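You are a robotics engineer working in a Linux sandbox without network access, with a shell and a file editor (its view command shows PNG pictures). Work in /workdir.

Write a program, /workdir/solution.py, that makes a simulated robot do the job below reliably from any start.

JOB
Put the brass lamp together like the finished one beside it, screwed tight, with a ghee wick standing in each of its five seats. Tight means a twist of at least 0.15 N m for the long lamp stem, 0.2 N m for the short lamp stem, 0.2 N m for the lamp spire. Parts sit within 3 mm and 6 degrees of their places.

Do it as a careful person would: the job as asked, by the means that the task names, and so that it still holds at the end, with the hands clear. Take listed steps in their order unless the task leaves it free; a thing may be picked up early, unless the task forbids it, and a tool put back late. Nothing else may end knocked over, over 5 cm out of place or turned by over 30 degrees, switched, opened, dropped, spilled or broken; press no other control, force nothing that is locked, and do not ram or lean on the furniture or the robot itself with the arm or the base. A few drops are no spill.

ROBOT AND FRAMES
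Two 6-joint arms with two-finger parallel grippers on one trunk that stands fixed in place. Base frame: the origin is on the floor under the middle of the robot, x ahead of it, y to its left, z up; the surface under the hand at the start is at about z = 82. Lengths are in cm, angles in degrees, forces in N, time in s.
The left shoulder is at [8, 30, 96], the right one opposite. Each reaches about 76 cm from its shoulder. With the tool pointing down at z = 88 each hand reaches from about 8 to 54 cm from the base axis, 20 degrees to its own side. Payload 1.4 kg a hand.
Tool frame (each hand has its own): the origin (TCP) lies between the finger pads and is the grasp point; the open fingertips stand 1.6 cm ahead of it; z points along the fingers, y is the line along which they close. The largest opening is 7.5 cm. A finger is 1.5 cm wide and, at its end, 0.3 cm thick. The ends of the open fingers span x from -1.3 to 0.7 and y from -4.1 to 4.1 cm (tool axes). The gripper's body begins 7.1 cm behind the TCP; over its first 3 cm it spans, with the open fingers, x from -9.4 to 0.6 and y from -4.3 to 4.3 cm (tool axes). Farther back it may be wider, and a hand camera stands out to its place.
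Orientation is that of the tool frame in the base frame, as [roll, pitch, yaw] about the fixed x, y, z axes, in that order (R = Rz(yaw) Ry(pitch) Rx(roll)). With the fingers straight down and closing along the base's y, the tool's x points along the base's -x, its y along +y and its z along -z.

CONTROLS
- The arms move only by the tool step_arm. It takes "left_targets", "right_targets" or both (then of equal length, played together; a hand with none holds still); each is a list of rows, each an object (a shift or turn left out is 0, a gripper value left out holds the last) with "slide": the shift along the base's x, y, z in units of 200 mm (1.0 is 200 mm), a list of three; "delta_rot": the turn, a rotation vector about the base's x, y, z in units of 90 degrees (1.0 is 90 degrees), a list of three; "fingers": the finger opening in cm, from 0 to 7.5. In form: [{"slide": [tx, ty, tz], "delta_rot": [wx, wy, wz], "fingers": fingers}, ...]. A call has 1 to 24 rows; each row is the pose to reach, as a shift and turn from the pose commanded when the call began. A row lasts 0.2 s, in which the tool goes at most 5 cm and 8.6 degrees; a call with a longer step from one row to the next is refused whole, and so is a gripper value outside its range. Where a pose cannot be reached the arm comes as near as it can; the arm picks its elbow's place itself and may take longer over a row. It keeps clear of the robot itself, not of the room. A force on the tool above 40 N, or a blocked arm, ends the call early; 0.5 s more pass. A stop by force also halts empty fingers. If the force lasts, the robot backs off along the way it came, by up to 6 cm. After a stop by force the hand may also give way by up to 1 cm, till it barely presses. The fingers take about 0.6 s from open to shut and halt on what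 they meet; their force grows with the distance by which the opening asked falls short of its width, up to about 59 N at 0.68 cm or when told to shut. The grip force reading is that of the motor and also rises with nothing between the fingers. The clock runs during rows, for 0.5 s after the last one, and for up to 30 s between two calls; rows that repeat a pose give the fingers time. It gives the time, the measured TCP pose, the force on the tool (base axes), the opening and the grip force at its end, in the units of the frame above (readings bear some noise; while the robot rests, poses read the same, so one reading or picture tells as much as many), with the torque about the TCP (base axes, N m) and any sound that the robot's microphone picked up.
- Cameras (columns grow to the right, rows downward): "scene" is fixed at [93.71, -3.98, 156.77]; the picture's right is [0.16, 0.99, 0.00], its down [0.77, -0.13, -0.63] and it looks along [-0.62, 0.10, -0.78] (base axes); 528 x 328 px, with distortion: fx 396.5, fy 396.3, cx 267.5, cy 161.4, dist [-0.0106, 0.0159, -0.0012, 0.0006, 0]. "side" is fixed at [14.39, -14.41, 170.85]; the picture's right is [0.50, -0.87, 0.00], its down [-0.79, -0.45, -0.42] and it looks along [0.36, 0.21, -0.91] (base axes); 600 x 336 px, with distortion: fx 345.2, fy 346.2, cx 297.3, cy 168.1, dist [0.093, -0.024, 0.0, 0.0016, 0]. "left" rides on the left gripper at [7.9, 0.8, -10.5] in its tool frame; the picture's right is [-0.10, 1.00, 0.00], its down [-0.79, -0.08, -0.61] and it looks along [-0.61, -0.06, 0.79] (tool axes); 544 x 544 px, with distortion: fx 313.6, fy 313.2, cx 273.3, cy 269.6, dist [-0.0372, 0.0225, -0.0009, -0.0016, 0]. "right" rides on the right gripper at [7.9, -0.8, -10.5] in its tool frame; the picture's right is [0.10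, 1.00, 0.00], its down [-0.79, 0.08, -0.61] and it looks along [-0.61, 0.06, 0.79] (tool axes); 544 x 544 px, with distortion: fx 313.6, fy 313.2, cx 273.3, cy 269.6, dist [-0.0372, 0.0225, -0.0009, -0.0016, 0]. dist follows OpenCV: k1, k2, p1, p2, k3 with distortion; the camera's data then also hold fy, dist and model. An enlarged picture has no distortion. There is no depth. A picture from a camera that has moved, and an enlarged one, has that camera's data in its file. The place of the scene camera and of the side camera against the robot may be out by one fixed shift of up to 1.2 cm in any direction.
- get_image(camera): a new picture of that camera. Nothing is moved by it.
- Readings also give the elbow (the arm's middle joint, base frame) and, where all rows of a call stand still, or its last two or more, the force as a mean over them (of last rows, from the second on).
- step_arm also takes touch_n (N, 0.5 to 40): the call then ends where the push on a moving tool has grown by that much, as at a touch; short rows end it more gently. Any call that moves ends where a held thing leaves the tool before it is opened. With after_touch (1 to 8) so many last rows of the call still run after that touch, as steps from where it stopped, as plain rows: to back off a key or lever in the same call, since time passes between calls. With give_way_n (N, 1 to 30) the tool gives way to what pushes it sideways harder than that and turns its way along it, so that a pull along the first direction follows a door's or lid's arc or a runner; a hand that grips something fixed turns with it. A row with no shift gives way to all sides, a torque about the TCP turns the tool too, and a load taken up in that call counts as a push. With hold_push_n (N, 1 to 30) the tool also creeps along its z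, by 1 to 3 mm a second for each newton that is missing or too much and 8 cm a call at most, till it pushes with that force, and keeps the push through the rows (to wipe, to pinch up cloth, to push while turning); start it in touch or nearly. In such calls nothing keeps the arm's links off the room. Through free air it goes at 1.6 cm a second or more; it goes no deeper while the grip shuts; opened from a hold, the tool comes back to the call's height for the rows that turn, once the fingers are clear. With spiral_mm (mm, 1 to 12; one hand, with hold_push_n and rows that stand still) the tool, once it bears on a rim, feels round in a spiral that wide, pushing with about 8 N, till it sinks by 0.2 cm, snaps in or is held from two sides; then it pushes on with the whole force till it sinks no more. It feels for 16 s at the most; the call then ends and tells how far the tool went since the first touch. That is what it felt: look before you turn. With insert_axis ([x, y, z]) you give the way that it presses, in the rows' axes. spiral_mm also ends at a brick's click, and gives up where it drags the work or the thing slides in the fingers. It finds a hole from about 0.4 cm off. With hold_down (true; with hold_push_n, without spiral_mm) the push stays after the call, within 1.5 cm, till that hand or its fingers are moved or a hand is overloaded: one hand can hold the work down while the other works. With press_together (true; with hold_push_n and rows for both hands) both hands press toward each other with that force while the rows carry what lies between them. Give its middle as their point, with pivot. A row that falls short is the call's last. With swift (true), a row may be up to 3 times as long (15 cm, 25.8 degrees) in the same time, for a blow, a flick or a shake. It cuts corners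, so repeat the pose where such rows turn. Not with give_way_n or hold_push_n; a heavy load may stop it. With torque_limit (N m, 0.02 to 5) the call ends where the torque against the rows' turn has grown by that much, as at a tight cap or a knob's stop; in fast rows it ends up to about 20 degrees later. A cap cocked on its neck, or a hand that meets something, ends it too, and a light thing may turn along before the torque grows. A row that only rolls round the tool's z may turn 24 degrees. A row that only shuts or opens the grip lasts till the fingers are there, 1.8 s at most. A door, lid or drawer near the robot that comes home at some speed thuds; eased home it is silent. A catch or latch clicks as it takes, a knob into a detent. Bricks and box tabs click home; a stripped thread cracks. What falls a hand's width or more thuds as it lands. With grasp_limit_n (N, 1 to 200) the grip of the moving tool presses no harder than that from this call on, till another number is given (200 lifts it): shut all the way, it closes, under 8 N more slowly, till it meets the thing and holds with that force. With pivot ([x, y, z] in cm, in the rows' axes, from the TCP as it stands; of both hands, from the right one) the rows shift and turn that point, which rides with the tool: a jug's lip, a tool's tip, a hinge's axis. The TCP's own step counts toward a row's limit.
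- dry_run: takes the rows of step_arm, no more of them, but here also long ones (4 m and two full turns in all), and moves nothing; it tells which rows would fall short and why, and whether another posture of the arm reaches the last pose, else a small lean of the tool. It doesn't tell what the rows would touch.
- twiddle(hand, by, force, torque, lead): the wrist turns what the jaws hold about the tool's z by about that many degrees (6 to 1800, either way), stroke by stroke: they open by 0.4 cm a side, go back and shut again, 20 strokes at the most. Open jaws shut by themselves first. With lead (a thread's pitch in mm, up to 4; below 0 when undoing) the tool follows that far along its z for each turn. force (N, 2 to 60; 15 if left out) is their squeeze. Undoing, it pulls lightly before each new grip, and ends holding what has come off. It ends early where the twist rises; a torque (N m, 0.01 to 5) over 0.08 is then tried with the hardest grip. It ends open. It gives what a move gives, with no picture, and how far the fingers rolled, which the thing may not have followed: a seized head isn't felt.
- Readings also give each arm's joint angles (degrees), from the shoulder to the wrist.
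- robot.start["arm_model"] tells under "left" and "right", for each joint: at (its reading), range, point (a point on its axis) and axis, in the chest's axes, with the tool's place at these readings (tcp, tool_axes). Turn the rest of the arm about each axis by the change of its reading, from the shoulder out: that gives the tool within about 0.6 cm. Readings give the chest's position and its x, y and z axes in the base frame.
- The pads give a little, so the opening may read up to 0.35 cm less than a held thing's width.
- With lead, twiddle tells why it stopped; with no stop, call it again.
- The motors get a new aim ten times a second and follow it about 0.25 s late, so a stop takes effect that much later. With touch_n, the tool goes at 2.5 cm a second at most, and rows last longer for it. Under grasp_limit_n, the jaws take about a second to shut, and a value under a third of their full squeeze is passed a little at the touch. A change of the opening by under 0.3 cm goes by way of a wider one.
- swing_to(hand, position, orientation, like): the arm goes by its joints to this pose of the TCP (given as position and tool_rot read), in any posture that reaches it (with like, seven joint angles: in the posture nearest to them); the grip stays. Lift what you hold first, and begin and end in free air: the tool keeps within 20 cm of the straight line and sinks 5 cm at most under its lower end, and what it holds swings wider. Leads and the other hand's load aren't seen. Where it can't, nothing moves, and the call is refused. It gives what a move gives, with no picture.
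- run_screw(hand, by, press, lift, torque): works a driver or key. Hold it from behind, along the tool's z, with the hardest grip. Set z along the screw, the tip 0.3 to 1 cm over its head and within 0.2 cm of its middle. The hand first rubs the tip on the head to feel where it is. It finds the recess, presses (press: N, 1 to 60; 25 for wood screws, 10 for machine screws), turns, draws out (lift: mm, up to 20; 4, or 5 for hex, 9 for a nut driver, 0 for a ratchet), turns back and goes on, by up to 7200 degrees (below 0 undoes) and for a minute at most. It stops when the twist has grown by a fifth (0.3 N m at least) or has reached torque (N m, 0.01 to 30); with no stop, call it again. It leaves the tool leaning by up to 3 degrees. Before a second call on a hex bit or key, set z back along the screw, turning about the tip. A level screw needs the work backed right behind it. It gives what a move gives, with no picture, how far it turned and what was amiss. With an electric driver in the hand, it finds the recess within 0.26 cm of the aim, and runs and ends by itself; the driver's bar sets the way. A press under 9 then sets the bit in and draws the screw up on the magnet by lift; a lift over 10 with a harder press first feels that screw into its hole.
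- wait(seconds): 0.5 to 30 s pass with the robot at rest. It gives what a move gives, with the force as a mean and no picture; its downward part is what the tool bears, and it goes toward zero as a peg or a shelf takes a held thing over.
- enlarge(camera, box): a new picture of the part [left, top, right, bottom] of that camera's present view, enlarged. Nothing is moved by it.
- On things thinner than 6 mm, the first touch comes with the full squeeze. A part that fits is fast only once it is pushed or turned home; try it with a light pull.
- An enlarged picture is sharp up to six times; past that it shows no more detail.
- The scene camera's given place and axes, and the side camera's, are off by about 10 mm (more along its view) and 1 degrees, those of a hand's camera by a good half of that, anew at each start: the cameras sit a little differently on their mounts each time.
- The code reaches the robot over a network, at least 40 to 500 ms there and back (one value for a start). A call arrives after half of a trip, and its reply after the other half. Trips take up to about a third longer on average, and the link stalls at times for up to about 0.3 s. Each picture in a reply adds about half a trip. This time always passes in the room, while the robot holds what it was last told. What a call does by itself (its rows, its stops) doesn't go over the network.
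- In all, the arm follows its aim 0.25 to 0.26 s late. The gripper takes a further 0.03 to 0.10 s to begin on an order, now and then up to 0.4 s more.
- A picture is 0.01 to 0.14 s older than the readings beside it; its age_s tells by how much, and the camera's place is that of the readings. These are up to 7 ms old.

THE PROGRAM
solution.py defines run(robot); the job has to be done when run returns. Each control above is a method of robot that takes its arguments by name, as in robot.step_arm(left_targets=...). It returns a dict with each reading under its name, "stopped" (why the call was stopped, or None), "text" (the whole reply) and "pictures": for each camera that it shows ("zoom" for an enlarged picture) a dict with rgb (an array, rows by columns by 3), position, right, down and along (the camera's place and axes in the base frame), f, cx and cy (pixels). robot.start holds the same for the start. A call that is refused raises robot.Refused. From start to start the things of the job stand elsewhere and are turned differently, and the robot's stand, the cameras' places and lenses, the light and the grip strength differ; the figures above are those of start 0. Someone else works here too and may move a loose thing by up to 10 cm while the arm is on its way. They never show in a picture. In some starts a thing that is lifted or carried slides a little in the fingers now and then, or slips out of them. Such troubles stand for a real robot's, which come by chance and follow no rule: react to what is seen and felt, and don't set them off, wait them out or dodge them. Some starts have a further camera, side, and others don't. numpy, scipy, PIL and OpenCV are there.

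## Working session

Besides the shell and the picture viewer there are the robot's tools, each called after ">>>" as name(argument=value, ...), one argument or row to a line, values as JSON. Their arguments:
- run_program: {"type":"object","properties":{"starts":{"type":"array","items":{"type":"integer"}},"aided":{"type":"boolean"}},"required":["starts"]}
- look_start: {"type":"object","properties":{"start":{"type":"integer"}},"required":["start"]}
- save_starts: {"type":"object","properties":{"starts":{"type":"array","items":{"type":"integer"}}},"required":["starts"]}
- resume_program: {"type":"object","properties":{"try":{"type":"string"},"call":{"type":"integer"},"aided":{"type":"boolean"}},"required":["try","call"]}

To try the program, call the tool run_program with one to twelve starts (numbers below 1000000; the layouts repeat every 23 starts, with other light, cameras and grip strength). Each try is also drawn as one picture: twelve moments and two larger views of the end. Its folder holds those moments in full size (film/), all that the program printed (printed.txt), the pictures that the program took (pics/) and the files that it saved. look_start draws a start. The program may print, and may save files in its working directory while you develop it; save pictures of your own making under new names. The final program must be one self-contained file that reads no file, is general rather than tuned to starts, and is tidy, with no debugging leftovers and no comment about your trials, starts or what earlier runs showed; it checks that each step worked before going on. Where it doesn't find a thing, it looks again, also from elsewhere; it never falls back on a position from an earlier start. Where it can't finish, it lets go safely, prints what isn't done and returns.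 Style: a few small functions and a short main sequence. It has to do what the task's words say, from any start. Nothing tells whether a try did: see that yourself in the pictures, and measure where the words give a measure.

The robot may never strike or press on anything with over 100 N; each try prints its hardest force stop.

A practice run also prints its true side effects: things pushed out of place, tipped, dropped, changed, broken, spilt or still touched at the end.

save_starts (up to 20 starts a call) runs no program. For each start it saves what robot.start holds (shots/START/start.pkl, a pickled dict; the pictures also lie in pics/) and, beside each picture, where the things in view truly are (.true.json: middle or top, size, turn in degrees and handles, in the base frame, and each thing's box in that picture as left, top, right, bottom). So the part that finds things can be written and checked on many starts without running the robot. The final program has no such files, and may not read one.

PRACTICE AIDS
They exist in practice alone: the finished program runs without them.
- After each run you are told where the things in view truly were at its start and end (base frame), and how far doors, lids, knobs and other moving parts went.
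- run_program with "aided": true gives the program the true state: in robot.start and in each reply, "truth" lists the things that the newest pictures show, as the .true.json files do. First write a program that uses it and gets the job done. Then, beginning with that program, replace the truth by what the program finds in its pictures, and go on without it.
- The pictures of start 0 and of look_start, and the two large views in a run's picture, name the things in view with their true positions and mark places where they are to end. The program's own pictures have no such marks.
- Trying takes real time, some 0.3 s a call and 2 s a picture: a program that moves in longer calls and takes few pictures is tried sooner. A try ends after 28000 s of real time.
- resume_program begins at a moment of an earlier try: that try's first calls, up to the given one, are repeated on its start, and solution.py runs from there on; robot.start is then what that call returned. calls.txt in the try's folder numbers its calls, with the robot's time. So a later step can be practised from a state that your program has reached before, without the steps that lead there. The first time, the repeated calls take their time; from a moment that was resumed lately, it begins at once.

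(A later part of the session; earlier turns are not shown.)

```bash
cd /workdir/dev && cat src/c_*.py src/f_*.py
```

```text
# ---------------------------------------------------------------- fitting shapes to pictures

SEEN = 0.3  # share of its outline that a thing must show


class Camera:
    def __init__(self, T):
        self.T = T


def given_pose(picture):
    axes = np.array([picture[key] for key in ("right", "down", "along")]).T
    return pose(picture["position"], Rotation.from_matrix(axes).as_matrix())


def sample(image, pixels):
    rows = np.array_split(pixels.astype(np.float32).reshape(len(pixels), -1, 2), 1 + len(pixels) // 30000)
    values = np.concatenate([cv2.remap(image, part, None, cv2.INTER_LINEAR) for part in rows])
    return values.reshape(pixels.shape[:-1] + image.shape[2:])


class View:
    """A picture without distortion, its camera, and the robot's links that may hide things in it."""

    def __init__(self, picture, camera, links=()):
        self.camera, self.links, self.rgb = camera, list(links), picture["rgb"]
        self.f, self.centre = picture["f"], np.array([picture["cx"], picture["cy"]])
        self.size, self.fields = np.array(self.rgb.shape[1::-1]), {}
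        if "dist" in picture:
            lens, ideal = (np.array([[self.f, 0, self.centre[0]], [0, fy, self.centre[1]], [0, 0, 1]])
                           for fy in (picture["fy"], self.f))
            grid = cv2.initUndistortRectifyMap(lens, np.array(picture["dist"], float), None, ideal,
                                               self.rgb.shape[1::-1], cv2.CV_32FC1)
            self.rgb = cv2.remap(self.rgb, *grid, cv2.INTER_CUBIC, borderMode=cv2.BORDER_REPLICATE)
        r, g, b = cv2.GaussianBlur(self.rgb.astype(np.float32), (0, 0), 0.9).transpose(2, 0, 1)
        yellow, red = (g - b) / (r + 25), (r - g) / (r + 25)
        self.gold = np.clip((yellow - np.maximum(0.8 * red, 0.08) + np.maximum(yellow - 0.3, 0) - 0.04) / 0.24, 0, 1)
        self.tone = np.dstack([0.2 * (r + g + b), 0.5 * (r + g) - b, r - g])
        self.slopes = [cv2.Sobel(self.tone, -1, *order, scale=1 / 8) for order in ((1, 0), (0, 1))]

    @property
    def eye(self):
        return self.camera.T[:3, 3]

    def project(self, points):
        p = inner(self.camera.T, points)
        return self.centre + self.f * p[..., :2] / np.maximum(p[..., 2:], 0.1)

    def shows(self, points, things=()):
        pixels = self.project(points)
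        seen = ((pixels > 3) & (pixels < self.size - 4)).all(1)
        for thing in [*self.links, *things]:
            if seen.any():
                seen[seen] = ~thing.hides(points[seen], self.eye)
        return seen

    def edges(self, thing, others=()):
        """The thing's edge points in sight; their outward directions in space and in pixels a cm."""
        points, across, rim = thing.edges(self.eye)
        seen = self.shows(points + 0.015 * across, {thing, *others})
        points, across = points[seen], across[seen]
        return points, across, (self.project(points + 0.01 * across) - self.project(points)) * 100, rim[seen]

    def outline(self, thing):
        """Some points of the thing's silhouette, in the picture or not, and their outward directions in it."""
        points, across, rim = thing.edges(self.eye)
        some = np.flatnonzero(rim)[::1 + rim.sum() // 150]
        some = some[~thing.hides(points[some] + 0.015 * across[some], self.eye)]
        return points[some], self.project(points[some] + 0.01 * across[some]) - self.project(points[some])

    def is_golden(self, points):
        return sample(cv2.dilate(self.gold, np.ones((9, 9))), self.project(points)) > 0.5

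    def field(self, blur):
        """Blurred maps of the edges' direction and of the way in which the picture turns golden."""
        if blur not in self.fields:
            gx, gy = self.slopes
            xx, yy, xy = dot(gx, gx), dot(gy, gy), dot(gx, gy)
            lines = cv2.GaussianBlur(np.dstack([xx - yy, 2 * xy]) / (xx + yy + 9)[..., None], (0, 0), blur)
            rise = np.dstack(np.gradient(cv2.GaussianBlur(self.gold, (0, 0), blur))[::-1]) * blur * 2.5
            self.fields[blur] = np.dstack([lines, rise / np.sqrt(dot(rise, rise) + 0.15)[..., None]])
        return self.fields[blur]

    def agreement(self, points, outward, rim, blur):
        """How well each of many placings of the same edge points suits the picture, point by point."""
        x, y = unit(outward).T
        return dot(sample(self.field(blur), self.project(points)), np.c_[x * x - y * y, 2 * x * y, -x * rim, -y * rim])

    def offsets(self, points, outward, rim, reach):
        """Pixels from each edge point to the best edge within reach, and how clear that edge is."""
        steps, across = np.arange(-reach - 1, reach + 2), unit(outward)[:, None, None]
        along = across[..., ::-1] * [1, -1]
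        grid = self.project(points)[:, None, None] + steps[:, None, None] * across + np.c_[[-1.5, 0, 1.5]] * along
        slope = np.stack([sample(s, grid).mean(2) for s in self.slopes], -1)
        crossing = dot(slope, across)
        strength = norm(crossing)
        value = np.maximum(strength - norm(dot(slope, along)) - 0.5 * rim[:, None] * crossing[..., 1], 0)
        peak = (strength[:, 1:-1] >= strength[:, :-2]) & (strength[:, 1:-1] > strength[:, 2:])
        score = peak * (value / (value + 6) * np.exp(-0.5 * (steps / reach) ** 2))[:, 1:-1]
        rows, best = np.arange(len(points)), score.argmax(1)
        a, b, c = (strength[rows, best + k] for k in range(3))
        return steps[best + 1] + np.clip(0.5 * (a - c) / np.minimum(a - 2 * b + c, -1e-6), -0.5, 0.5), score[rows, best]


def search(views, things, mover, spread, blurs=(8, 8, 6, 4, 3, 2), others=()):
    """Coarse fit: moves a thing or a camera, within spread (shift, turn), to where the outlines agree best."""
    rng, spread = np.random.default_rng(0), np.array(spread, float)
    start, best, cover = mover.T, np.zeros(6), np.eye(6)
    for blur in blurs:
        trials = np.vstack([best, rng.multivariate_normal(best, cover, 1200)])
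        poses = np.tile(start, (len(trials), 1, 1))
        poses[:, :3, :3] = turn((trials * spread)[:, 3:]) @ start[:3, :3]
        poses[:, :3, 3] += (trials * spread)[:, :3]
        change = poses @ inverse(mover.T) if mover in things else mover.T @ np.linalg.inv(poses)
        scores = [np.zeros((len(trials), 1))]
        for view in views:
            points, _, outward, rim = joined([view.edges(thing, others) for thing in things])
            some = rng.permutation(np.flatnonzero(rim | ~rim.any()))[:300]
            if len(some):
                placed = points[some] @ change[:, :3, :3].transpose(0, 2, 1) + change[:, None, :3, 3]
                scores.append(view.agreement(placed, outward[some], rim[some], blur))
        top = trials[np.argsort(0.002 * dot(trials, trials) - np.hstack(scores).mean(1))[:30]]
        best, cover = top[:5].mean(0), 1.2 * np.cov(top.T) + 4e-4 * np.eye(6)
        mover.T = moved(start, *np.split(best * spread, 2))


def refine(views, things, free, reaches=(6, 4, 3, 2, 2), others=()):
    """Fine fit of everything in free, a dict from thing or camera to its spread (shift, turn)."""
    spread = np.maximum(np.concatenate(list(free.values())), 1e-4)
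    total = np.zeros(len(spread))
    for reach in reaches:
        normal, pull = np.diag(spread ** -2.0), -total / spread ** 2
        for view, thing in itertools.product(views, things):
            if thing not in free and view.camera not in free:
                continue
            points, across, outward, rim = view.edges(thing, [*things, *others])
            if len(points) < 8:
                continue
            off, clear = view.offsets(points, outward, rim, reach)
            weight = clear / (1 + (off / (0.35 * reach)) ** 2) * np.where(rim, 1, 0.5) / reach ** 2
            slope = np.hstack([((mover is thing) - (mover is view.camera)) * norm(outward)[:, None]
                               * np.c_[across, np.radians(np.cross(points - mover.T[:3, 3], across))] for mover in free])
            normal += slope.T @ (slope * weight[:, None])
            pull += slope.T @ (off * weight)
        step = np.linalg.solve(normal, pull)
        total += step
        for mover, change in zip(free, step.reshape(-1, 2, 3)):
            mover.T = moved(mover.T, *change)


def hits(views, thing, others=()):
    """For each point of the thing's outline that is in sight, whether it lies on an edge."""
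    found = [np.zeros(0, bool)]
    for view in views:
        points, _, outward, rim = view.edges(thing, others)
        if rim.any():
            off, clear = view.offsets(points[rim], outward[rim], rim[rim], 4)
            found.append((clear > 0.25) & (abs(off) < 0.9 + 0.035 * norm(outward[rim])))
    return np.concatenate(found)


def match(views, thing, others=()):
    found = hits(views, thing, others)
    return found.sum() / max(len(found), 25)


def evidence(views, thing, others=()):
    """How strongly the pictures speak for the thing; standing upright is taken to be likelier."""
    return (hits(views, thing, others) - (0.5 if thing.lies else 0.4)).sum()


def fit(views, things, mover, error, others):
    """Fits a thing or a camera from where it is expected and, unless that suits well, from a coarse search."""
    start, results = mover.T, []
    for blurs in ((), (8, 6, 4, 3, 2), (4, 3, 2)):
        mover.T = start
        search(views, things, mover, error, blurs, others)
        refine(views, things, {mover: error}, (6, 4, 3, 2), others)
        found = np.concatenate([hits(views, thing, others) for thing in things])
        results.append(((found - 0.4).sum(), mover.T))
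        if found.sum() >= 0.72 * len(found):
            break
    mover.T = max(results, key=lambda result: result[0])[1]


def spread(shift, tilt, lift=None, spin=0):
    return np.array([shift, shift, shift if lift is None else lift, tilt, tilt, spin], float)


# ---------------------------------------------------------------- finding things

# What is looked for, in this order, and how much of its outline it must show.
STAGES = [(("finished lamp", "dish", "lamp", "collar"), 0.43), (("long stem", "short stem", "spire"), 0.5),
          (("wick",), 0.7), (("wick",), 0.48)]


def grid(middle, half, step):
    xs, ys = (np.arange(m - h, m + h, step) for m, h in zip(middle, np.broadcast_to(half, 2)))
    return np.stack(np.meshgrid(xs, ys, COUNTER), -1).reshape(-1, 3)


def at_rest(thing, axes, spot=ORIGIN):
    """The thing with these axes, resting with its middle over the spot."""
    skin = thing.placed(pose(axes=axes)).skin()
    return thing.placed(pose(spot - [*axes[:2, 2] * (skin @ axes[:, 2]).mean(), skin[:, 2].min()], axes))


def ways_to_rest(thing, tilt):
    if thing.kind == "board":
        yaws = range(-90, 90, 3)
    elif tilt:
        yaws = range(0, 360, 24 if thing.kind == "wick" else 12)
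    else:
        yaws = [0] if thing.is_round else range(0, 360 if thing.kind == "lamp" else 72, 12)
    return [at_rest(thing, turn(yaw * UP) @ turn([0, tilt, 0])) for yaw in yaws]


def proposals(views, shapes, places, shown, count, blur=2.5):
    """Tries the shapes at all the places, in the views that show each place, and gives the best few."""
    found, cells = [], places[:, :2] // 12
    for cell, shape in itertools.product(np.unique(cells, axis=0), shapes):
        some = (cells == cell).all(1)
        spots, middle, total = places[some], places[some].mean(0), 0
        for view, sees in zip(views, shown[:, some]):
            if sees.any():
                points, outward = view.outline(shape.placed(pose(middle) @ shape.T))
                total = total + sees * view.agreement(points + (spots - middle)[:, None], outward, True, blur).mean(1)
        scores = total / (shown[:, some].sum(0) + 0.3)
        found += [(scores[i], spots[i], shape) for i in peaks(scores, spots, count)]
    best = peaks(np.array([row[0] for row in found]), np.array([row[1] for row in found]), count)
    return [shape.placed(pose(spot) @ shape.T) for _, spot, shape in (found[i] for i in best)]


def peaks(scores, places, count, apart=1.8):
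    order, best = np.argsort(-scores), []
    while len(order) and len(best) < count:
        best.append(order[0])
        order = order[norm(places[order] - places[order[0]]) > apart]
    return best


def slack(thing, shift):
    """The spread of a resting thing's pose."""
    return spread(shift, 5, 0.05, 8) if thing.lies else spread(shift, 0, 0, 0 if thing.is_round else 4)


def adjust(scene, views, reaches=(6, 4, 3, 2, 2)):
    """Brings the cameras of these views and all known things into agreement."""
    marks = scene.things + [scene.board]
    free = {thing: slack(thing, 0.5) for thing in marks} | {view.camera: spread(0.7, 0.7, spin=0.7) for view in views}
    refine(views, marks, free, reaches)


def find_board(scene, view):
    places = grid((50, 0), (24, 45), 0.8)
    places = places[view.shows(places) & (sample(cv2.blur(view.tone[..., 1], (99, 99)), view.project(places)) > 25)]
    boards = proposals([view], ways_to_rest(scene.board, 0), places, np.ones((1, len(places))), 3, blur=5)
    boards += [Thing("board", moved(board.T, by=90 * UP)) for board in boards]
    for board in boards:
        search([view], [board], board, spread(0.8, 0.5, spin=1.5), blurs=(6, 4, 2))
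    if not boards:
        raise Trouble("the board was not found")
    scene.board = max(boards, key=lambda board: evidence([view], board))
    level = pose([*scene.board.place[:2], COUNTER], turn(bearing(scene.board.T[:, 0]) * UP))
    view.camera.T, scene.board.T = level @ inverse(scene.board.T) @ view.camera.T, level


def overlaps(thing, others):
    skin = thing.skin()
    hull = Block(skin)
    return any((hull.distance(other.skin()) < -0.15).any() or np.median(Block(low).distance(skin)) < 0
               for other in others for low in [other.skin()[other.skin()[:, 2] < other.place[2] + 10]]
               if norm(other.place - thing.place) < 20)


def find_kinds(scene, views, kinds, places, least):
    """Adds the lost things of these kinds, the most telling outlines first."""
    wanted = {thing.kind: thing for thing in scene.lost if thing.kind in kinds}
    if not wanted:
        return
    golden = np.array([view.is_golden(places + UP) for view in views])
    places, golden = places[golden.any(0)], golden[:, golden.any(0)]
    shown = np.array([view.shows(places + 0.5 * UP, scene.things) for view in views])
    likely = (golden & shown).sum(0) > 0.6 * shown.sum(0)
    found = [thing for kind in wanted for tilt in TILTS.get(kind, [0]) for thing in
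             proposals(views, ways_to_rest(wanted[kind], tilt), places[likely], shown[:, likely], 9 if kind == "wick" else 3)]
    for thing in found:
        search(views, [thing], thing, slack(thing, 0.3), blurs=(2.5, 1.5), others=scene.things)
        refine(views, [thing], {thing: slack(thing, 0.3)}, (3, 2, 2), scene.things)
    while found := [thing for thing in found if thing.kind in [lost.kind for lost in scene.lost]
                    and not overlaps(thing, scene.things) and match(views, thing, scene.things) > least]:
        found.sort(key=lambda thing: evidence(views, thing, scene.things))
        scene.lost.remove(next(lost for lost in scene.lost if lost.kind == found[-1].kind))
        scene.things.append(found.pop())


def find_lost(scene, views, stages=STAGES):
    places = grid((50, 10), (30, 56), 0.4)
    places[:, 2] = scene.ground(places)
    for kinds, least in stages:
        find_kinds(scene, views, kinds, places, least)
    adjust(scene, views)


def locate(scene, view, error):
    """Finds a camera's true pose from the known things in its picture; tells whether that worked."""
    marks, given = scene.things + [scene.board], view.camera.T
    search([view], marks, view.camera, error, blurs=(12, 8, 8, 6, 4, 3, 2), others=marks)
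    refine([view], marks, {view.camera: spread(0.7, 1, spin=1)})
    found = np.concatenate([hits([view], mark, marks) for mark in marks])
    if found.sum() < 0.35 * len(found) + 30:
        view.camera.T = given
    return view.camera.T is not given


def fit_mount(arm, views):
    """Finds the hand camera's place on the gripper from where its pictures show the fingers."""
    outlines = [(FINGER_OUTLINE + (0, arm.width / 2, 0)) * (1, side, 1) for side in (1, -1)]
    fingers = [Thing("fingers", np.eye(4), [(Wire(outline, ORIGIN, golden=False), ORIGIN) for outline in outlines])]
    views = [copy.copy(view) for view in views]
    for view in views:
        view.camera, view.links = arm.mount, []
    search(views, fingers, arm.mount, spread(0.4, 0.4, spin=0.4), blurs=(8, 6, 5, 4, 3, 2, 1.5))
    refine(views, fingers, {arm.mount: spread(0.2, 0.2, spin=0.2)}, reaches=(4, 3, 2, 2))


def look_around(scene, arm, overview, shift):
    """Pictures of the things from several poses of the hand; they also tell where hand and camera truly are."""
    middle, views, joints = np.mean([thing.place for thing in scene.things + [scene.board]], 0), [], []
    out = np.clip(norm((middle - arm.shoulder[:3, 3])[:2]) - 20, 26, 40) + shift
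    for swing, distance, height, heading, lean in ((0, 26, 101, 0, 12), (25, 24, 102, 10, 20), (0, out, 98, 0, 42),
                                                   (-22, out - 2, 99, 45, 30), (14, out - 4, 100, -40, 28)):
        T = reach_pose(arm, arm.heading_to(middle) + arm.side * swing + shift, distance, height, arm.side * heading, lean)
        if leeway(arm.joints_for(T)) > 1 and min(Room(scene, arm).gaps(arm.joints_for(T))) > 4:
            travel(scene, arm, T)
            if locate(scene, view := scene.hand_view(arm), spread(1.3, 3, spin=3)):
                views, joints = views + [view], joints + [arm.q]
                if len(views) == 2:
                    find_lost(scene, [overview, *views], STAGES[:1])
                arm.calibrate(joints, views)
    park(scene, arm)
    return joints, views


def drop_doubtful(scene, views, least):
    for thing in [thing for thing in scene.things if thing.place[2] < COUNTER + 2.9]:
        if (hits(views, thing, scene.things) - least).sum() < 0:
            scene.lose(thing)


def survey(scene, overview, shift=0):
    """Looks for all the things from both hands, and calibrates the cameras and the arms on them."""
    tours = {arm: look_around(scene, arm, overview, shift) for arm in scene.arms}
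    views = [overview] + [view for _, seen in tours.values() for view in seen]
    adjust(scene, views)
    drop_doubtful(scene, views, 0.45)
    for wick in scene.all("wick"):
        if match(views, wick, scene.things) < 0.75:
            scene.lose(wick)
    find_lost(scene, views)
    for arm, (joints, seen) in tours.items():
        fit_mount(arm, seen)
        arm.calibrate(joints, seen)
    places = np.vstack([scene.board.skin(), *(thing.place for thing in scene.things)])
    scene.zone = scene.zone or Block([(x, y, z) for x, y, _ in places for z in (0, 2 * COUNTER)])
    return views


def first_survey(scene):
    overview = scene.mosaic()
    find_board(scene, overview)
    find_lost(scene, [overview])
    for arm in scene.arms:
        leave_start(scene, arm)
        park(scene, arm)
    survey(scene, overview)
```

```bash
cd /workdir/dev && cat src/g_*.py src/h_*.py
```

```text
# ---------------------------------------------------------------- choosing grips and places

# A way to hold a thing: how freely (not at all below 0), the tool's heading and lean, and its lean against the thing.
Way = collections.namedtuple("Way", "ease heading lean slant")
Move = collections.namedtuple("Move", "ease arm thing take goal leave", defaults=[None] * 5)
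EASY, STROKE_STEP = 1.6, 7.5


def grip_pose(thing, heading, lean):
    point, depth = thing.at(GRIP[thing.kind].height), GRIP[thing.kind].depth
    if thing.lies:
        point[2], depth = max(point[2], thing.skin()[:, 2].min() + 1.2), 0.95
        heading = bearing(thing.axis * (thing.axis @ ring(1, 0, np.radians(heading))))
    return pose(point, tool_axes(heading, lean)) @ pose(-depth * UP)


def stand_off(T, share=1.0):
    return moved(T, share * (2.5 * UP - 3.5 * T[:3, 2]))


def opening(thing):
    return min(WIDE_OPEN, GRIP[thing.kind].width + (1.4 if thing.kind == "wick" else 2.2))


def ease(room, poses, width, floor=0):
    """How freely the arm takes all these poses, by the joints' leeway and the gaps; not exact below floor."""
    joints = [room.arm.joints_for(T) for T in poses]
    least = min(EASY, *(leeway(q) / 8 for q in joints))
    for q in joints:
        if least > floor:
            gap, fingertips = room.gaps(q, width)
            least = min(least, gap - 0.4 if fingertips > 0.1 else -1)
    return least


def ways_to_hold(scene, arm, thing, leans=None, rise=2, *left_out):
    """The best way at each of these leans to grip the thing and lift it by rise."""
    room, ways = Room(scene, arm, thing, *left_out, bed=thing.place), []
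    leans = range(-48 if thing.lies else 24, 60, 4) if leans is None else leans
    if thing.lies:
        choices = [([bearing(side * thing.axis)], side * thing.tilt) for side in (1, -1)]
    else:
        choices = [(arm.heading_to(thing.place) + np.array(sorted(range(-126, 127, 9), key=abs)), 0)]
    for lean, (headings, tilt) in itertools.product(leans, choices):
        best = Way(0, 0, 0, 0)
        for heading in headings:
            cost = 0.003 * abs(heading - headings[0]) + 0.004 * abs(abs(lean) - 36)
            if EASY - cost > best.ease:
                T = grip_pose(thing, heading, lean)
                value = ease(room, [T, moved(T, rise * UP), stand_off(T), stand_off(T, 2.2)], opening(thing), best.ease)
                best = max(best, Way(value * (1 - cost / EASY), heading, lean, lean + tilt))
        ways += [best] * bool(best.ease > 0)
    return ways


def best_move(scene, arm, thing, takes, goal, rise=2, tip=0):
    """The freest way from one of these grips to the goal, where the thing may be left tipped by tip degrees."""
    leans = [lean for lean in range(-52, 60, 4) if goal.lies or any(abs(lean - take.slant) <= tip for take in takes)]
    moves = [Move(2 / (1 / take.ease + 1 / leave.ease) * (1 - abs(take.slant - leave.slant) / 50), arm, thing, take, goal, leave)
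             for leave in ways_to_hold(scene, arm, goal, leans, rise, thing)
             for take in takes if abs(take.slant - leave.slant) <= tip]
    return max([Move(0), *moves], key=lambda move: move.ease)


def elbow_room(scene, thing, spots, *left_out):
    """The gap that the thing would have to the others at each spot; below 0 where it can't stand."""
    skin = inner(thing.T, thing.skin())
    radius, base = (norm(points[:, :2]).max() for points in (skin, skin[skin[:, 2] < 0.1]))
    others = np.vstack([other.skin()[:, :2] for other in scene.without(thing, *left_out)])
    level = abs(scene.board_distance(spots)) > base + 0.7
    return np.where(level & (scene.zone.distance(spots) < -2), cKDTree(others).query(spots[:, :2])[0] - radius, -1)


def free_spots(scene, arm, thing, count=8):
    spots = grid(scene.board.place[:2], (26, 44), 1.0)
    spots[:, 2] = scene.ground(spots)
    far = np.max([norm((spots - each.shoulder[:3, 3])[:, :2]) for each in (arm, scene.left)], 0)
    gaps = elbow_room(scene, thing, spots)
    scores = np.minimum(gaps, 6) - 0.4 * np.maximum(far - 50, 0) - 0.03 * norm(spots - thing.place)
    spots, scores = spots[gaps > 1], scores[gaps > 1]
    return spots[peaks(scores, spots, count, 4)]


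def moves_aside(scene, thing):
    """Moves that stand the thing on a free spot; failing these, moves that lay it the other way round."""
    takes = {arm: ways for arm in scene.arms if (ways := ways_to_hold(scene, arm, thing))}
    tip = thing.lies * (30 if thing.kind == "wick" else 10)
    for swings in ([None], [110, -110] * bool(thing.lies)):
        moves = []
        for arm, swing in itertools.product(takes, swings):
            for spot in free_spots(scene, arm, thing):
                axes = turn((arm.heading_to(spot) + swing) * UP) @ turn([0, thing.tilt, 0]) if swing else np.eye(3)
                moves.append(best_move(scene, arm, thing, takes[arm], at_rest(thing, axes, spot), tip=tip))
        if moves := [move for move in moves if move.ease > 0]:
            return moves
    return []


def handiness(scene, arm, thing, leans, *left_out):
    """How freely the arm could take the thing once the lamp stands complete."""
    future = copy.copy(scene)
    future.things = scene.without(*left_out) + [Thing("finished lamp", scene.lamp.T)]
    return max((way.ease for way in ways_to_hold(future, arm, thing, leans)), default=0)


def best_move_aside(scene, thing):
    def worth(move):
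        after = handiness(scene, scene.left, move.goal, (40, 48), thing)
        return 2 / (1 / move.ease + 1 / (after + 0.3 * thing.lies)) if after or thing.lies else 0

    return max([Move(0)] + [move._replace(ease=worth(move)) for move in moves_aside(scene, thing)], key=lambda move: move.ease)


def next_move(scene, thing, goal, rise):
    """The left arm's move that brings the thing to its goal, or else a move that prepares for that."""
    direct = best_move(scene, scene.left, thing, [] if thing.lies else ways_to_hold(scene, scene.left, thing), goal, rise)
    if direct.take and direct.take.ease > 0.45 * EASY:
        return direct
    aside = best_move_aside(scene, thing)
    return aside if 0.45 * aside.ease > (direct.take.ease if direct.take else 0) else direct


def widest_sweep(scene, part):
    """The lean, and the headings from first to last, of the longest stroke that turns a part on the lamp."""
    room, best = Room(scene, scene.left, part, scene.lamp), (0, [])
    headings = scene.left.heading_to(part.place) + np.arange(-8, 9) * -STROKE_STEP
    for lean in (40, 32, 48, 56, 64):
        free = [ease(room, [grip_pose(part, heading, lean)], opening(part)) > 1 for heading in headings]
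        for is_free, run_of in itertools.groupby(zip(free, headings), key=lambda pair: pair[0]):
            sweep = [heading for _, heading in run_of]
            if is_free and len(sweep) > len(best[1]) + 1:
                best = lean, sweep
    if len(best[1]) < 5:
        raise Trouble(f"there is no room to turn the {part.kind}")
    return best


# ---------------------------------------------------------------- handling the parts

IN_HAND = spread(0.3, 3, spin=2)
TIGHT = 0.32  # N m as read, with the joints' friction


def reach_for(scene, arm, thing, heading, lean):
    """Brings the open fingers round the thing, looking at it on the way."""
    park(scene, scene.other(arm))
    travel(scene, arm, stand_off(grip_pose(thing, heading, lean), 2.2), opening(thing))
    for share in (1, 0.25, 0):
        look(scene, arm, {thing: slack(thing, 0.3)})
        arm.glide(stand_off(grip_pose(thing, heading, lean), share), pace=0.6)
    arm.settle(grip_pose(thing, heading, lean))


def grip(arm, thing):
    arm.send([], 0, grasp_limit_n=GRIP[thing.kind].squeeze)
    if abs(arm.width - GRIP[thing.kind].width) > 0.5:
        raise Trouble(f"the fingers did not close on the {thing.kind}")


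def pick_up(scene, arm, thing, way):
    reach_for(scene, arm, thing, way.heading, way.lean)
    grip(arm, thing)
    arm.load, arm.hold, arm.lift = thing, inverse(arm.T) @ thing.T, GRIP[thing.kind].weight
    arm.hold[1, 3] = 0
    arm.glide(moved(arm.T, 2 * UP), pace=0.3)


def let_go(arm):
    arm.lift = arm.trim = 0
    arm.follow([arm.q])
    arm.load = None
    arm.send([], arm.width + 1.8)


def put_down(scene, arm, goal, way):
    """Lowers the load till it bears on the counter, and leaves it there."""
    thing, T, ground = arm.load, grip_pose(goal, way.heading, way.lean), scene.ground(goal.place)
    travel(scene, arm, moved(T, 2 * UP))
    for height in (0.7, -0.15):
        look(scene, arm, {thing: IN_HAND})
        T = moved(T, (ground + height - thing.placed(T @ arm.hold).skin()[:, 2].min()) * UP)
        arm.glide(T, pace=0.2)
    let_go(arm)
    thing.T = moved(thing.T, by=turn_between(thing.axis, goal.axis))
    thing.T[2, 3] += ground - thing.skin()[:, 2].min()
    arm.glide(stand_off(T, 2.2), pace=0.4)
    look(scene, arm, {thing: slack(thing, 0.4)})


def fit_on(scene, place, mouth, way):
    """Lowers the left hand's load to a place on the lamp, whose stud or rim begins mouth above that place."""
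    arm, thing, lamp = scene.left, scene.left.load, scene.lamp

    def over(height, T):
        held = thing.placed(T @ arm.hold)
        return moved(T, outer(lamp.T, place + height * UP) - held.place, turn_between(held.axis, UP), held.place)

    def offset():
        look(scene, arm, {thing: IN_HAND, lamp: slack(lamp, 0.15)}, outer(lamp.T, place + mouth * UP))
        off = inner(lamp.T, thing.place) - place
        return norm(off[:2]), off[2]

    travel(scene, arm, over(mouth + 1.8, pose(axes=tool_axes(way.heading, way.lean))))
    for _ in range(16):
        aside, height = offset()
        if aside < 0.25 and height < 0.2:
            let_go(arm)
            return arm.glide(stand_off(arm.T, 2), pace=0.5)
        if aside < 0.25 and height < mouth - 0.25:
            arm.glide(over(-0.15, arm.T), pace=0.2)
        elif aside < 0.09 and thing.tilt < 2 and mouth + 0.1 < height < mouth + 0.7:
            arm.dip(height - max(mouth - 0.8, -0.2))
        else:
            if height < mouth + 0.1:
                arm.dip(height - mouth - 0.5)
            arm.settle(over(mouth + 0.4, arm.T), (0.05, 0.05, 0.2), arm.hold[:3, 3])
    arm.glide(over(mouth + 1.8, arm.T), pace=0.3)
    raise Trouble(f"the {thing.kind} did not go into its place")


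def carry_out(scene, move, finish=None):
    """Makes the move; if it can't be finished, puts the thing back."""
    origin = move.thing.placed(move.thing.T)
    pick_up(scene, move.arm, move.thing, move.take)
    try:
        (finish or functools.partial(put_down, scene, move.arm, move.goal))(move.leave)
    except Trouble:
        if move.arm.load and move.arm.width > 0.4:
            put_down(scene, move.arm, origin, move.take)
        raise


def bring(scene, thing, place, mouth):
    """Puts a thing in a place on the lamp, first standing it up or passing it nearer if need be."""
    for _ in range(4):
        goal = thing.placed(scene.lamp.T @ pose(place))
        move = next_move(scene, thing, goal, mouth + 1.8)
        if move.goal is goal:
            return carry_out(scene, move, functools.partial(fit_on, scene, place, mouth))
        if move.ease:
            carry_out(scene, move)
    raise Trouble(f"the {thing.kind} can't be brought to the lamp")


def stroke(scene, part, lean, headings, push):
    """Turns a part on the lamp clockwise through the headings; gives the twist that this took at the end."""
    arm, lamp = scene.left, scene.lamp
    arm.glide(grip_pose(part, headings[0], lean))
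    look(scene, arm, {lamp: slack(lamp, 0.3), part: spread(0.3, 1, 0.1)})
    arm.settle(grip_pose(part, headings[0], lean), 0.3)
    grip(arm, part)
    arm.lift, hold = -push, inner(arm.T, part.at(GRIP[part.kind].height))
    arm.follow([arm.q] + [arm.joints_for(grip_pose(part, heading, lean)) for heading in headings[1:]], rest=3)
    twist, drift = arm.moment[2], (outer(arm.T, hold) - part.place) * [1, 1, 0]
    let_go(arm)
    lamp.T, part.T = moved(lamp.T, drift), moved(part.T, drift)
    return twist


def screw_tight(scene, part):
    lean, headings = widest_sweep(scene, part)
    reach_for(scene, scene.left, part, headings[0], lean)
    for count in range(int(2500 / STROKE_STEP / (len(headings) - 1))):
        if stroke(scene, part, lean, headings, PUSH[part.kind] if count else 3) > TIGHT:
            twist = stroke(scene, part, lean, headings[-6:], PUSH[part.kind])
            if twist > TIGHT and abs(part.place - scene.lamp.at(LEVEL[part.kind]))[2] < 0.2:
                return scene.left.glide(stand_off(scene.left.T, 2.2))
    raise Trouble(f"the {part.kind} did not come tight")


def join(scene, thing, place):
    """Checks that the thing sits in its place, and from then on takes it as a piece of the lamp."""
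    lamp = scene.lamp
    look(scene, scene.left, {lamp: slack(lamp, 0.3), thing: spread(0.2, 3, spin=3)}, outer(lamp.T, place))
    if norm(inner(lamp.T, thing.place) - place) > 0.28 or thing.tilt > 6:
        raise Trouble(f"the {thing.kind} does not sit in its place")
    if not thing.is_round:
        lamp.T = pose(lamp.place, turn(bearing(thing.T[:, 0]) * UP))
    lamp.pieces = lamp.pieces + pieces_at(thing.kind, place)
    scene.things.remove(thing)


def find_yaw(scene):
    """Finds how the lamp has turned on the counter, to within half the angle between two seats."""
    lamp = scene.lamp
    views = look(scene, scene.left, {}, lamp.at(LEVEL["dish"]))

    def suits(T):
        edges = [view.edges(lamp.placed(T), scene.without(lamp)) for view in views]
        return np.concatenate([view.agreement(points[None], outward, rim, 4)[0]
                               for view, (points, _, outward, rim) in zip(views, edges) if len(points)]).mean()

    lamp.T = max((moved(lamp.T, by=yaw * UP) for yaw in range(-36, 36, 3)), key=suits)


def mount(scene, kind):
    part, lamp = scene.any(kind)[0], scene.lamp
    if part.place[2] < COUNTER + 2.5:
        level = LEVEL[kind] + THREAD_LENGTH * (kind in PUSH)
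        bring(scene, part, level * UP, lamp.skin()[:, 2].max() - lamp.at(level)[2])
    if kind in PUSH:
        screw_tight(scene, part)
    if not lamp.is_round:
        find_yaw(scene)
    join(scene, part, LEVEL[kind] * UP)


def set_wick(scene):
    lamp, wicks = scene.lamp, scene.any("wick")
    empty = [place for place in WICK_PLACES if not any(solid is SHAPES["wick"] and (offset == place).all() for solid, offset in lamp.pieces)]
    wick = min(wicks, key=lambda wick: norm(wick.place - scene.left.shoulder[:3, 3]))

    def access(place):
        ways = ways_to_hold(scene, scene.left, wick.placed(lamp.T @ pose(place)), (32, 40), 2.2, wick)
        return sum(way.ease for way in ways) / 2

    place = max(empty, key=access)
    print([round(access(p), 2) for p in empty])
    bring(scene, wick, place, 0.35)
    join(scene, wick, place)
```

```bash
cd /workdir/dev && cat dbg.py dbg2.py exp5.py exp6.py t8.py ed.py build.sh; ls; ls ../runs
```

```text
# ---- development only
import pickle, time
np.set_printoptions(precision=2, suppress=True, linewidth=220)
NAMES={'lamp foot':'foot','lamp collar':'collar','oil dish':'dish','ghee wick':'wick','long lamp stem':'long stem','short lamp stem':'short stem','lamp spire':'spire','finished brass lamp':'finished lamp','lamp board':'board'}
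def truth_things(truth):
    out=[]
    for t in truth:
        if t['name'] in NAMES and t['tilt']==0:
            k=NAMES[t['name']]; T=pose([*t['centre'][:2],t['foot_top_z'][0]],turn([0,0,t['yaw']]))
            if k in('dish','finished lamp'): T=T@pose([0,.7,0],turn([0,0,-90]))
            if k=='board': T=T@pose([0,0,0],turn([0,0,90]))
            out.append(Thing(k,T))
    return out
def draw(v,things,S=1):
    im=cv2.resize(np.ascontiguousarray(v.rgb[...,::-1]),None,fx=S,fy=S,interpolation=cv2.INTER_CUBIC)
    for t in things:
        P,m,o,rim=v.edges(t,things)
        for (x,y),r in zip((v.project(P)+.5)*S-.5,rim): cv2.circle(im,(int(x*8),int(y*8)),5,(255,0,0) if r else (255,0,255),-1,cv2.LINE_AA,3)
    return im
def mont(ims,cols,f='/workdir/pics/m.png'):
    h=max(i.shape[0] for i in ims); w=max(i.shape[1] for i in ims)
    W=np.zeros((h*((len(ims)+cols-1)//cols),w*cols,3),'u1')
    for k,i in enumerate(ims): W[k//cols*h:k//cols*h+i.shape[0],k%cols*w:k%cols*w+i.shape[1]]=i
    cv2.imwrite(f,W)
class Spy:
    def __init__(s,r): s.r=r; s.start=r.start; s.Refused=r.Refused; s.n=0; s.now=dict(r.start); s.f=None if type(r).__name__=='Replay' else open('rec.pkl','wb'); s.rec('start',{},r.start)
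    def __getattr__(s,name):
        if name.startswith('__'): raise AttributeError(name)
        def f(**k):
            s.n+=1; a=getattr(s.r,name)(**k); s.now.update(a); s.rec(name,k,a)
            if a.get('stopped'): print(f'[{s.n}] STOPPED',a['stopped'])
            extra=[l for l in a.get('text','').split('\n') if not l.startswith(('left','right','time','chest','taken','stops so far','stopped')) and 'f, cx' not in l]
            if extra: print(f'[{s.n}] TEXT',extra)
            return a
        return f
    def rec(s,name,k,a):
        if s.f:
            a=dict(a); a['pictures']={c:{**p,'rgb':cv2.imencode('.png',p['rgb'])[1]} for c,p in (a.get('pictures') or {}).items()}
            pickle.dump((name,k,a),s.f); s.f.flush()
    def __getstate__(s): return {'n':s.n}
    def true(s,kind): return [(t['centre'],t['yaw'],t['tilt'],t['foot_top_z'][0]) for t in s.now.get('truth',[]) if NAMES.get(t['name'])==kind]

def load_rec(f):
    out=[]; f=open(f,'rb')
    while 1:
        try: n,k,a=pickle.load(f)
        except EOFError: return out
        for p in a['pictures'].values(): p['rgb']=cv2.imdecode(p['rgb'],1)
        out.append((n,k,a))
class End(BaseException): pass
class Replay:
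    replay=True
    class Refused(Exception): pass
    def __init__(s,run): s.log=load_rec(f'/workdir/runs/{run}/rec.pkl'); s.start=s.log[0][2]; s.i=0
    def __getattr__(s,name):
        def f(**k):
            s.i+=1
            if s.i>=len(s.log) or s.log[s.i][0]!=name: raise End(f'diverged at {s.i}')
            return s.log[s.i][2]
        return f
def all_truth(log,upto=10**9):
    d={}
    for n,k,a in log[:upto]:
        for t in a.get('truth') or []:
            if t['name'] in NAMES: d[t['name'],round(t['centre'][0]/2)*(t['name']=='ghee wick'),round(t['centre'][1]/2)*(t['name']=='ghee wick')]=t
    return list(d.values())
def centre(t):
    if t.kind in('dish','finished lamp'): return outer(t.T,[0,0,1.3 if t.kind=='dish' else 13.1])
    return t.at(np.vstack([s.skin+o for s,o in t.pieces])[:,2].max()/2)
def versus(t,truth):
    c=[u for u in truth if NAMES.get(u['name'])==t.kind]
    if not c: return np.full(3,99.),0
    f=lambda u: np.array(u['centre'])+(turn([0,0,u['yaw']])@[0,.7,0])*(t.kind in('dish','finished lamp'))
    u=min(c,key=lambda u:norm(f(u)-centre(t))); return centre(t)-f(u),t.tilt-u['tilt']

# ---- development tracing
import os, traceback
G_={'ims':[],'spy':None}
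def state_of(scene):
    def pcs(t): 
        allp=[s for k in PIECES for s,o in PIECES[k]]
        return [(allp.index(s),o) for s,o in t.pieces]
    th=lambda L:[(t.kind,t.T,pcs(t)) for t in L]
    return dict(things=th(scene.things),lost=th(scene.lost),board=scene.board.T,cam=scene.camera.T,lenses=scene.lenses,zone=scene.zone.skin,
        arms=[{k:getattr(a,k) for k in('shoulder','zeros','tip','aim','miss','trim','lift','hold')}|{'mount':a.mount.T,'load':scene.things.index(a.load) if a.load else None,'housing':[s.skin for s,o in a.housing]} for a in scene.arms])
def restore(robot,f):
    d=pickle.load(open(f,'rb')); robot.start={**robot.start,'pictures':d['lenses']}; scene=Scene(robot)
    allp=[s for k in PIECES for s,o in PIECES[k]]; th=lambda L:[Thing(k,T,[(allp[i],o) for i,o in p]) for k,T,p in L]
    scene.things,scene.lost,scene.board.T,scene.zone=th(d['things']),th(d['lost']),d['board'],Block(d['zone'])
    scene.camera.T=d['cam'] if 'cam' in d else d['cams']['scene']
    for a,s in zip(scene.arms,d['arms']):
        a.mount.T=s.pop('mount'); l=s.pop('load'); a.housing=[(Block(k),ORIGIN) for k in s.pop('housing')]; a.__dict__.update(s); a.load=None if l is None else scene.things[l]
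    return scene
def P(*a):
    with open('log.txt','a') as f: print(f'[{G_["spy"].n}]',*a,file=f)
def save(scene,tag):
    n=G_['spy'].n; pickle.dump(state_of(scene),open(f'state{n}.pkl','wb')); P('STATE',tag,'t%.0f cpu%.0f real%.0f'%(G_['spy'].now['time'],time.process_time(),time.time()-G_['t0']))
def err(t):
    e,dt=versus(t,G_['spy'].now.get('truth') or []); return '' if e[0]==99 else f' e{e} dt{dt:.0f}'
_refine=refine
def refine(views,*a,**k):
    G_['views']=views; return _refine(views,*a,**k)
_look=look
def look(scene,arm,free,*a,**k):
    before={t:t.place.copy() for t in free}
    try: return _look(scene,arm,free,*a,**k)
    finally:
        vs=G_['views']; d=difference(arm.tip,np.eye(4))
        P(' look',arm.name[0],'tip %.2f %.1f'%(norm(d[0]),norm(d[1])),*[f'| {t.kind[:5]} m'+'/'.join('%.0f'%(100*match([v],t,scene.things)) for v in vs)+f' d{norm(t.place-before[t]):.2f} {t.place} tilt{t.tilt:.1f}{err(t)}' for t in free],*([f'hold{outer(arm.hold,GRIP[arm.load.kind].height*UP)} trim{arm.trim+0*arm.q} sag{arm.sag(arm.q)[3]:.1f}'] if arm.load else []))
        mont([cv2.resize(draw(v,scene.things+[scene.board]),None,fx=544/v.size[1],fy=544/v.size[1]) for v in vs],2 if len(vs)>1 else 1,f'look{G_["spy"].n:04d}.jpg')
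def wrap(name,show=lambda *a,**k:'',after=lambda r,*a,**k:None):
    f=globals()[name]
    def g(*a,**k):
        s=show(*a,**k)
        if s is not None: P(name,s)
        r=f(*a,**k); s=after(r,*a,**k)
        if s is not None: P('  ->',name,s)
        return r
    globals()[name]=g
def tr(*kinds): return ' | '.join(f'{k} {G_["spy"].true(k)}' for k in kinds)
wrap('carry_out',lambda sc,m,*a:save(sc,'move') or f'{m.thing.kind} {m.arm.name} take{np.array(m.take)} leave{np.array(m.leave)} to {m.goal.place} tilt{m.goal.tilt:.0f}')
wrap('grip',lambda *a:None,lambda r,arm,t:f'w{arm.width} f{G_["spy"].now[arm.name+"_grasp_force"]} at{inner(arm.T,t.at(GRIP[t.kind].height))}')
wrap('pick_up',lambda *a:None,lambda r,sc,arm,t,w:f'w{arm.width} F{arm.force} short{arm.aim-arm.q-arm.sag(arm.q)} sag{arm.sag(arm.q)} {t.place}{err(t)}')
wrap('put_down'); wrap('fit_on',lambda sc,p,m,w:save(sc,'fit') or f'{p} {m:.2f}')
wrap('stroke',lambda *a:None,lambda r,sc,part,*a:f'{r} '+tr(part.kind,'foot'))
wrap('screw_tight',lambda sc,p:save(sc,'screw') or ''); wrap('mount',lambda sc,k:save(sc,'mount') or k); wrap('set_wick',lambda sc:save(sc,'wick') or '')
wrap('survey',after=lambda vs,sc,*a:f'{len(vs)} views lost {[t.kind for t in sc.lost]} '+' '.join(f'\n     {t.kind[:5]} m{100*match(vs,t,sc.things):.0f} {t.place} tilt{t.tilt:.0f}{err(t)}' for t in sc.things))
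def spy(robot,n=0):
    G_['spy']=Spy(robot); G_['spy'].n=n; G_['t0']=time.time(); return G_['spy']

def run(robot):
    robot=spy(robot); scene=Scene(robot); th=truth_things(robot.start['truth'])
    scene.things=[t for t in th if t.kind=='finished lamp']; scene.board=([t for t in th if t.kind=='board']+[Thing('board',pose([41.5,-1,82]))])[0]
    try:
        for a in scene.arms:
            leave_start(scene,a); park(scene,a)
        scene.things=[]; survey(scene)
        for kind in list(LEVEL)[1:]: mount(scene,kind)
        for k in range(5): set_wick(scene)
    except Exception: P(traceback.format_exc()); print(traceback.format_exc()[-300:])

def run(robot):
    robot=spy(robot,240); scene=restore(robot,'/workdir/runs/014_start20/state240.pkl'); a=scene.left
    try:
        for kind in list(LEVEL)[2:]: mount(scene,kind)
        for k in range(5): set_wick(scene)
    except Exception: P(traceback.format_exc()); print(traceback.format_exc()[-300:])
import sys; sys.path.insert(0,'/workdir')
from solution import *
import json,glob
from multiprocessing import Pool
def load(s):
    st=pickle.load(open(f'/workdir/shots/{s}/start.pkl','rb')); d={}
    for f in glob.glob(f'/workdir/shots/{s}/pics/*.true.json'):
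        j=json.load(open(f)); j=j if isinstance(j,list) else j.get('things',j)
        for t in j: d[t['name'],tuple(t['centre'])]=t
    return st,list(d.values())
class R: pass
def world(s):
    r=R(); r.start,truth=load(s); sc=Scene(r); th=truth_things(truth)
    for t in truth:
        if t['name'] in NAMES and t['tilt']>0:
            p=np.array([*t['centre'][:2],82.]); th.append(at_rest(Thing(NAMES[t['name']],pose()),turn((t['yaw']-90)*UP)@turn([0,t['tilt'],0]),p))
    sc.things=[t for t in th if t.kind!='board']; sc.board=([t for t in th if t.kind=='board']+[Thing('board',pose([41.5,-1,82]))])[0]
    sc.all('foot')[0].kind='lamp'
    pts=np.vstack([t.place for t in sc.things]+[sc.board.skin()])[:,:2]
    sc.zone=Block([(x,y,z) for x,y in pts for z in (0,200)])
    for a in sc.arms: a.q=a.joints_for(reach_pose(a,15*a.side,20,101,-65*a.side,28))
    return sc
def one(s):
    sc=world(s); t0=time.time(); o=f'{s}: r{norm((sc.lamp.place-sc.left.shoulder[:3,3])[:2]):.0f} d{norm(sc.lamp.place-sc.all("finished lamp")[0].place):.0f} '
    def bring(th,place,rise):
        nonlocal o
        goal=th.placed(sc.lamp.T@pose(place)); o+='| '+th.kind[:2]+' '
        for k in range(4):
            m=next_move(sc,th,goal,rise)
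            if not m.ease: o+='FAIL '; break
            o+=f'{m.arm.name[0].upper()}{m.take.lean}'+(f'>{m.leave.lean}' if th.lies else '')+(f'({m.take.ease:.1f})' if m.take.ease<1 else '')+' '; th.T=m.goal.T
            if m.goal is goal: break
        th.T=goal.T
        if th.kind in PUSH:
            try: l,h=widest_sweep(sc,th); o+=f'[{l} {h[0]-h[-1]:.0f}]'
            except Trouble: o+='[NONE]'
        sc.things.remove(th); sc.lamp.pieces=sc.lamp.pieces+pieces_at(th.kind,place)
    for k in list(LEVEL)[1:]:
        loose=[t for t in sc.things if t.kind in GRIP]
        for th in loose:
            if th.kind!=k and max(handiness(sc,a,th,None,*loose) for a in sc.arms)<.6:
                m=best_move_aside(sc,th); o+=f'<{th.kind[:2]} '+(f'{m.arm.name[0]}{m.take.lean}>{m.leave.lean} {m.ease:.1f}' if m.ease else 'no')+'> '
                if m.ease: th.T=m.goal.T
        bring(sc.all(k)[0],LEVEL[k]*UP,sc.lamp.skin()[:,2].max()-82-LEVEL[k]+1.5)
    for i,p in enumerate(WICK_PLACES):
        sc.lamp.T=pose(sc.lamp.place,turn((sc.left.heading_to(sc.lamp.place)+180+20-72*i)*UP))
        bring(min(sc.all('wick'),key=lambda w:norm(w.place-sc.left.shoulder[:3,3])),p,2)
    return o+f' t{time.time()-t0:.0f}'
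if __name__=='__main__':
    sc=world(0); print(sc.right.q,leeway(sc.right.q))
    for o in Pool(2).imap(one,[int(x) for x in sys.argv[1:]] or range(23)): print(o,flush=True)
def sub(f,a,b):
    import glob
    f=f if '.' in f else glob.glob(f'/workdir/dev/src/{f}_*.py')[0]
    s=open(f).read(); assert s.count(a)==1,(f,a,s.count(a)); open(f,'w').write(s.replace(a,b))
def put(f,name,new):
    """replace top-level def/class name by new text"""
    import glob,re
    f=f if '.' in f else glob.glob(f'/workdir/dev/src/{f}_*.py')[0]
    s=open(f).read(); m=re.search(r'^(def|class) '+name+r'\b.*?(?=\n\n\n|\n*\Z)',s,re.S|re.M); assert m,name
    open(f,'w').write(s[:m.start()]+new.strip('\n')+s[m.end():] if new else s[:m.start()]+s[m.end():].lstrip('\n'))
#!/bin/bash
cd /workdir/dev; cat src/[a-z]_*.py "$@" > /workdir/solution.py; python3 -c "import sys; sys.path.insert(0,'/workdir'); import solution"
__pycache__
build.sh
dbg.py
dbg2.py
ed.py
exp1.py
exp2.py
exp3.py
exp4.py
exp5.py
exp6.py
fitk.py
geom_old.py
lib0.py
mont.py
p.out
prof.json
prof_new.json
reach.py
rect.py
src
src_old1
t1.py
t10.py
t11.py
t12.py
t13.py
t2.py
t3.py
t4.py
t5.py
t6.py
t7.py
t8.py
t9.py
v0.py
002_start1
004_start6
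005_start6
006_start0
006_start13
007_start14
007_start36
008_start14
009_start14
010_start14
011_start14
012_start14
013_start24
013_start26
013_start27
013_start28
013_start29
013_start32
013_start35
013_start39
013_start40
013_start42
013_start44
013_start45
014_start20
015_start20
016_start20
```

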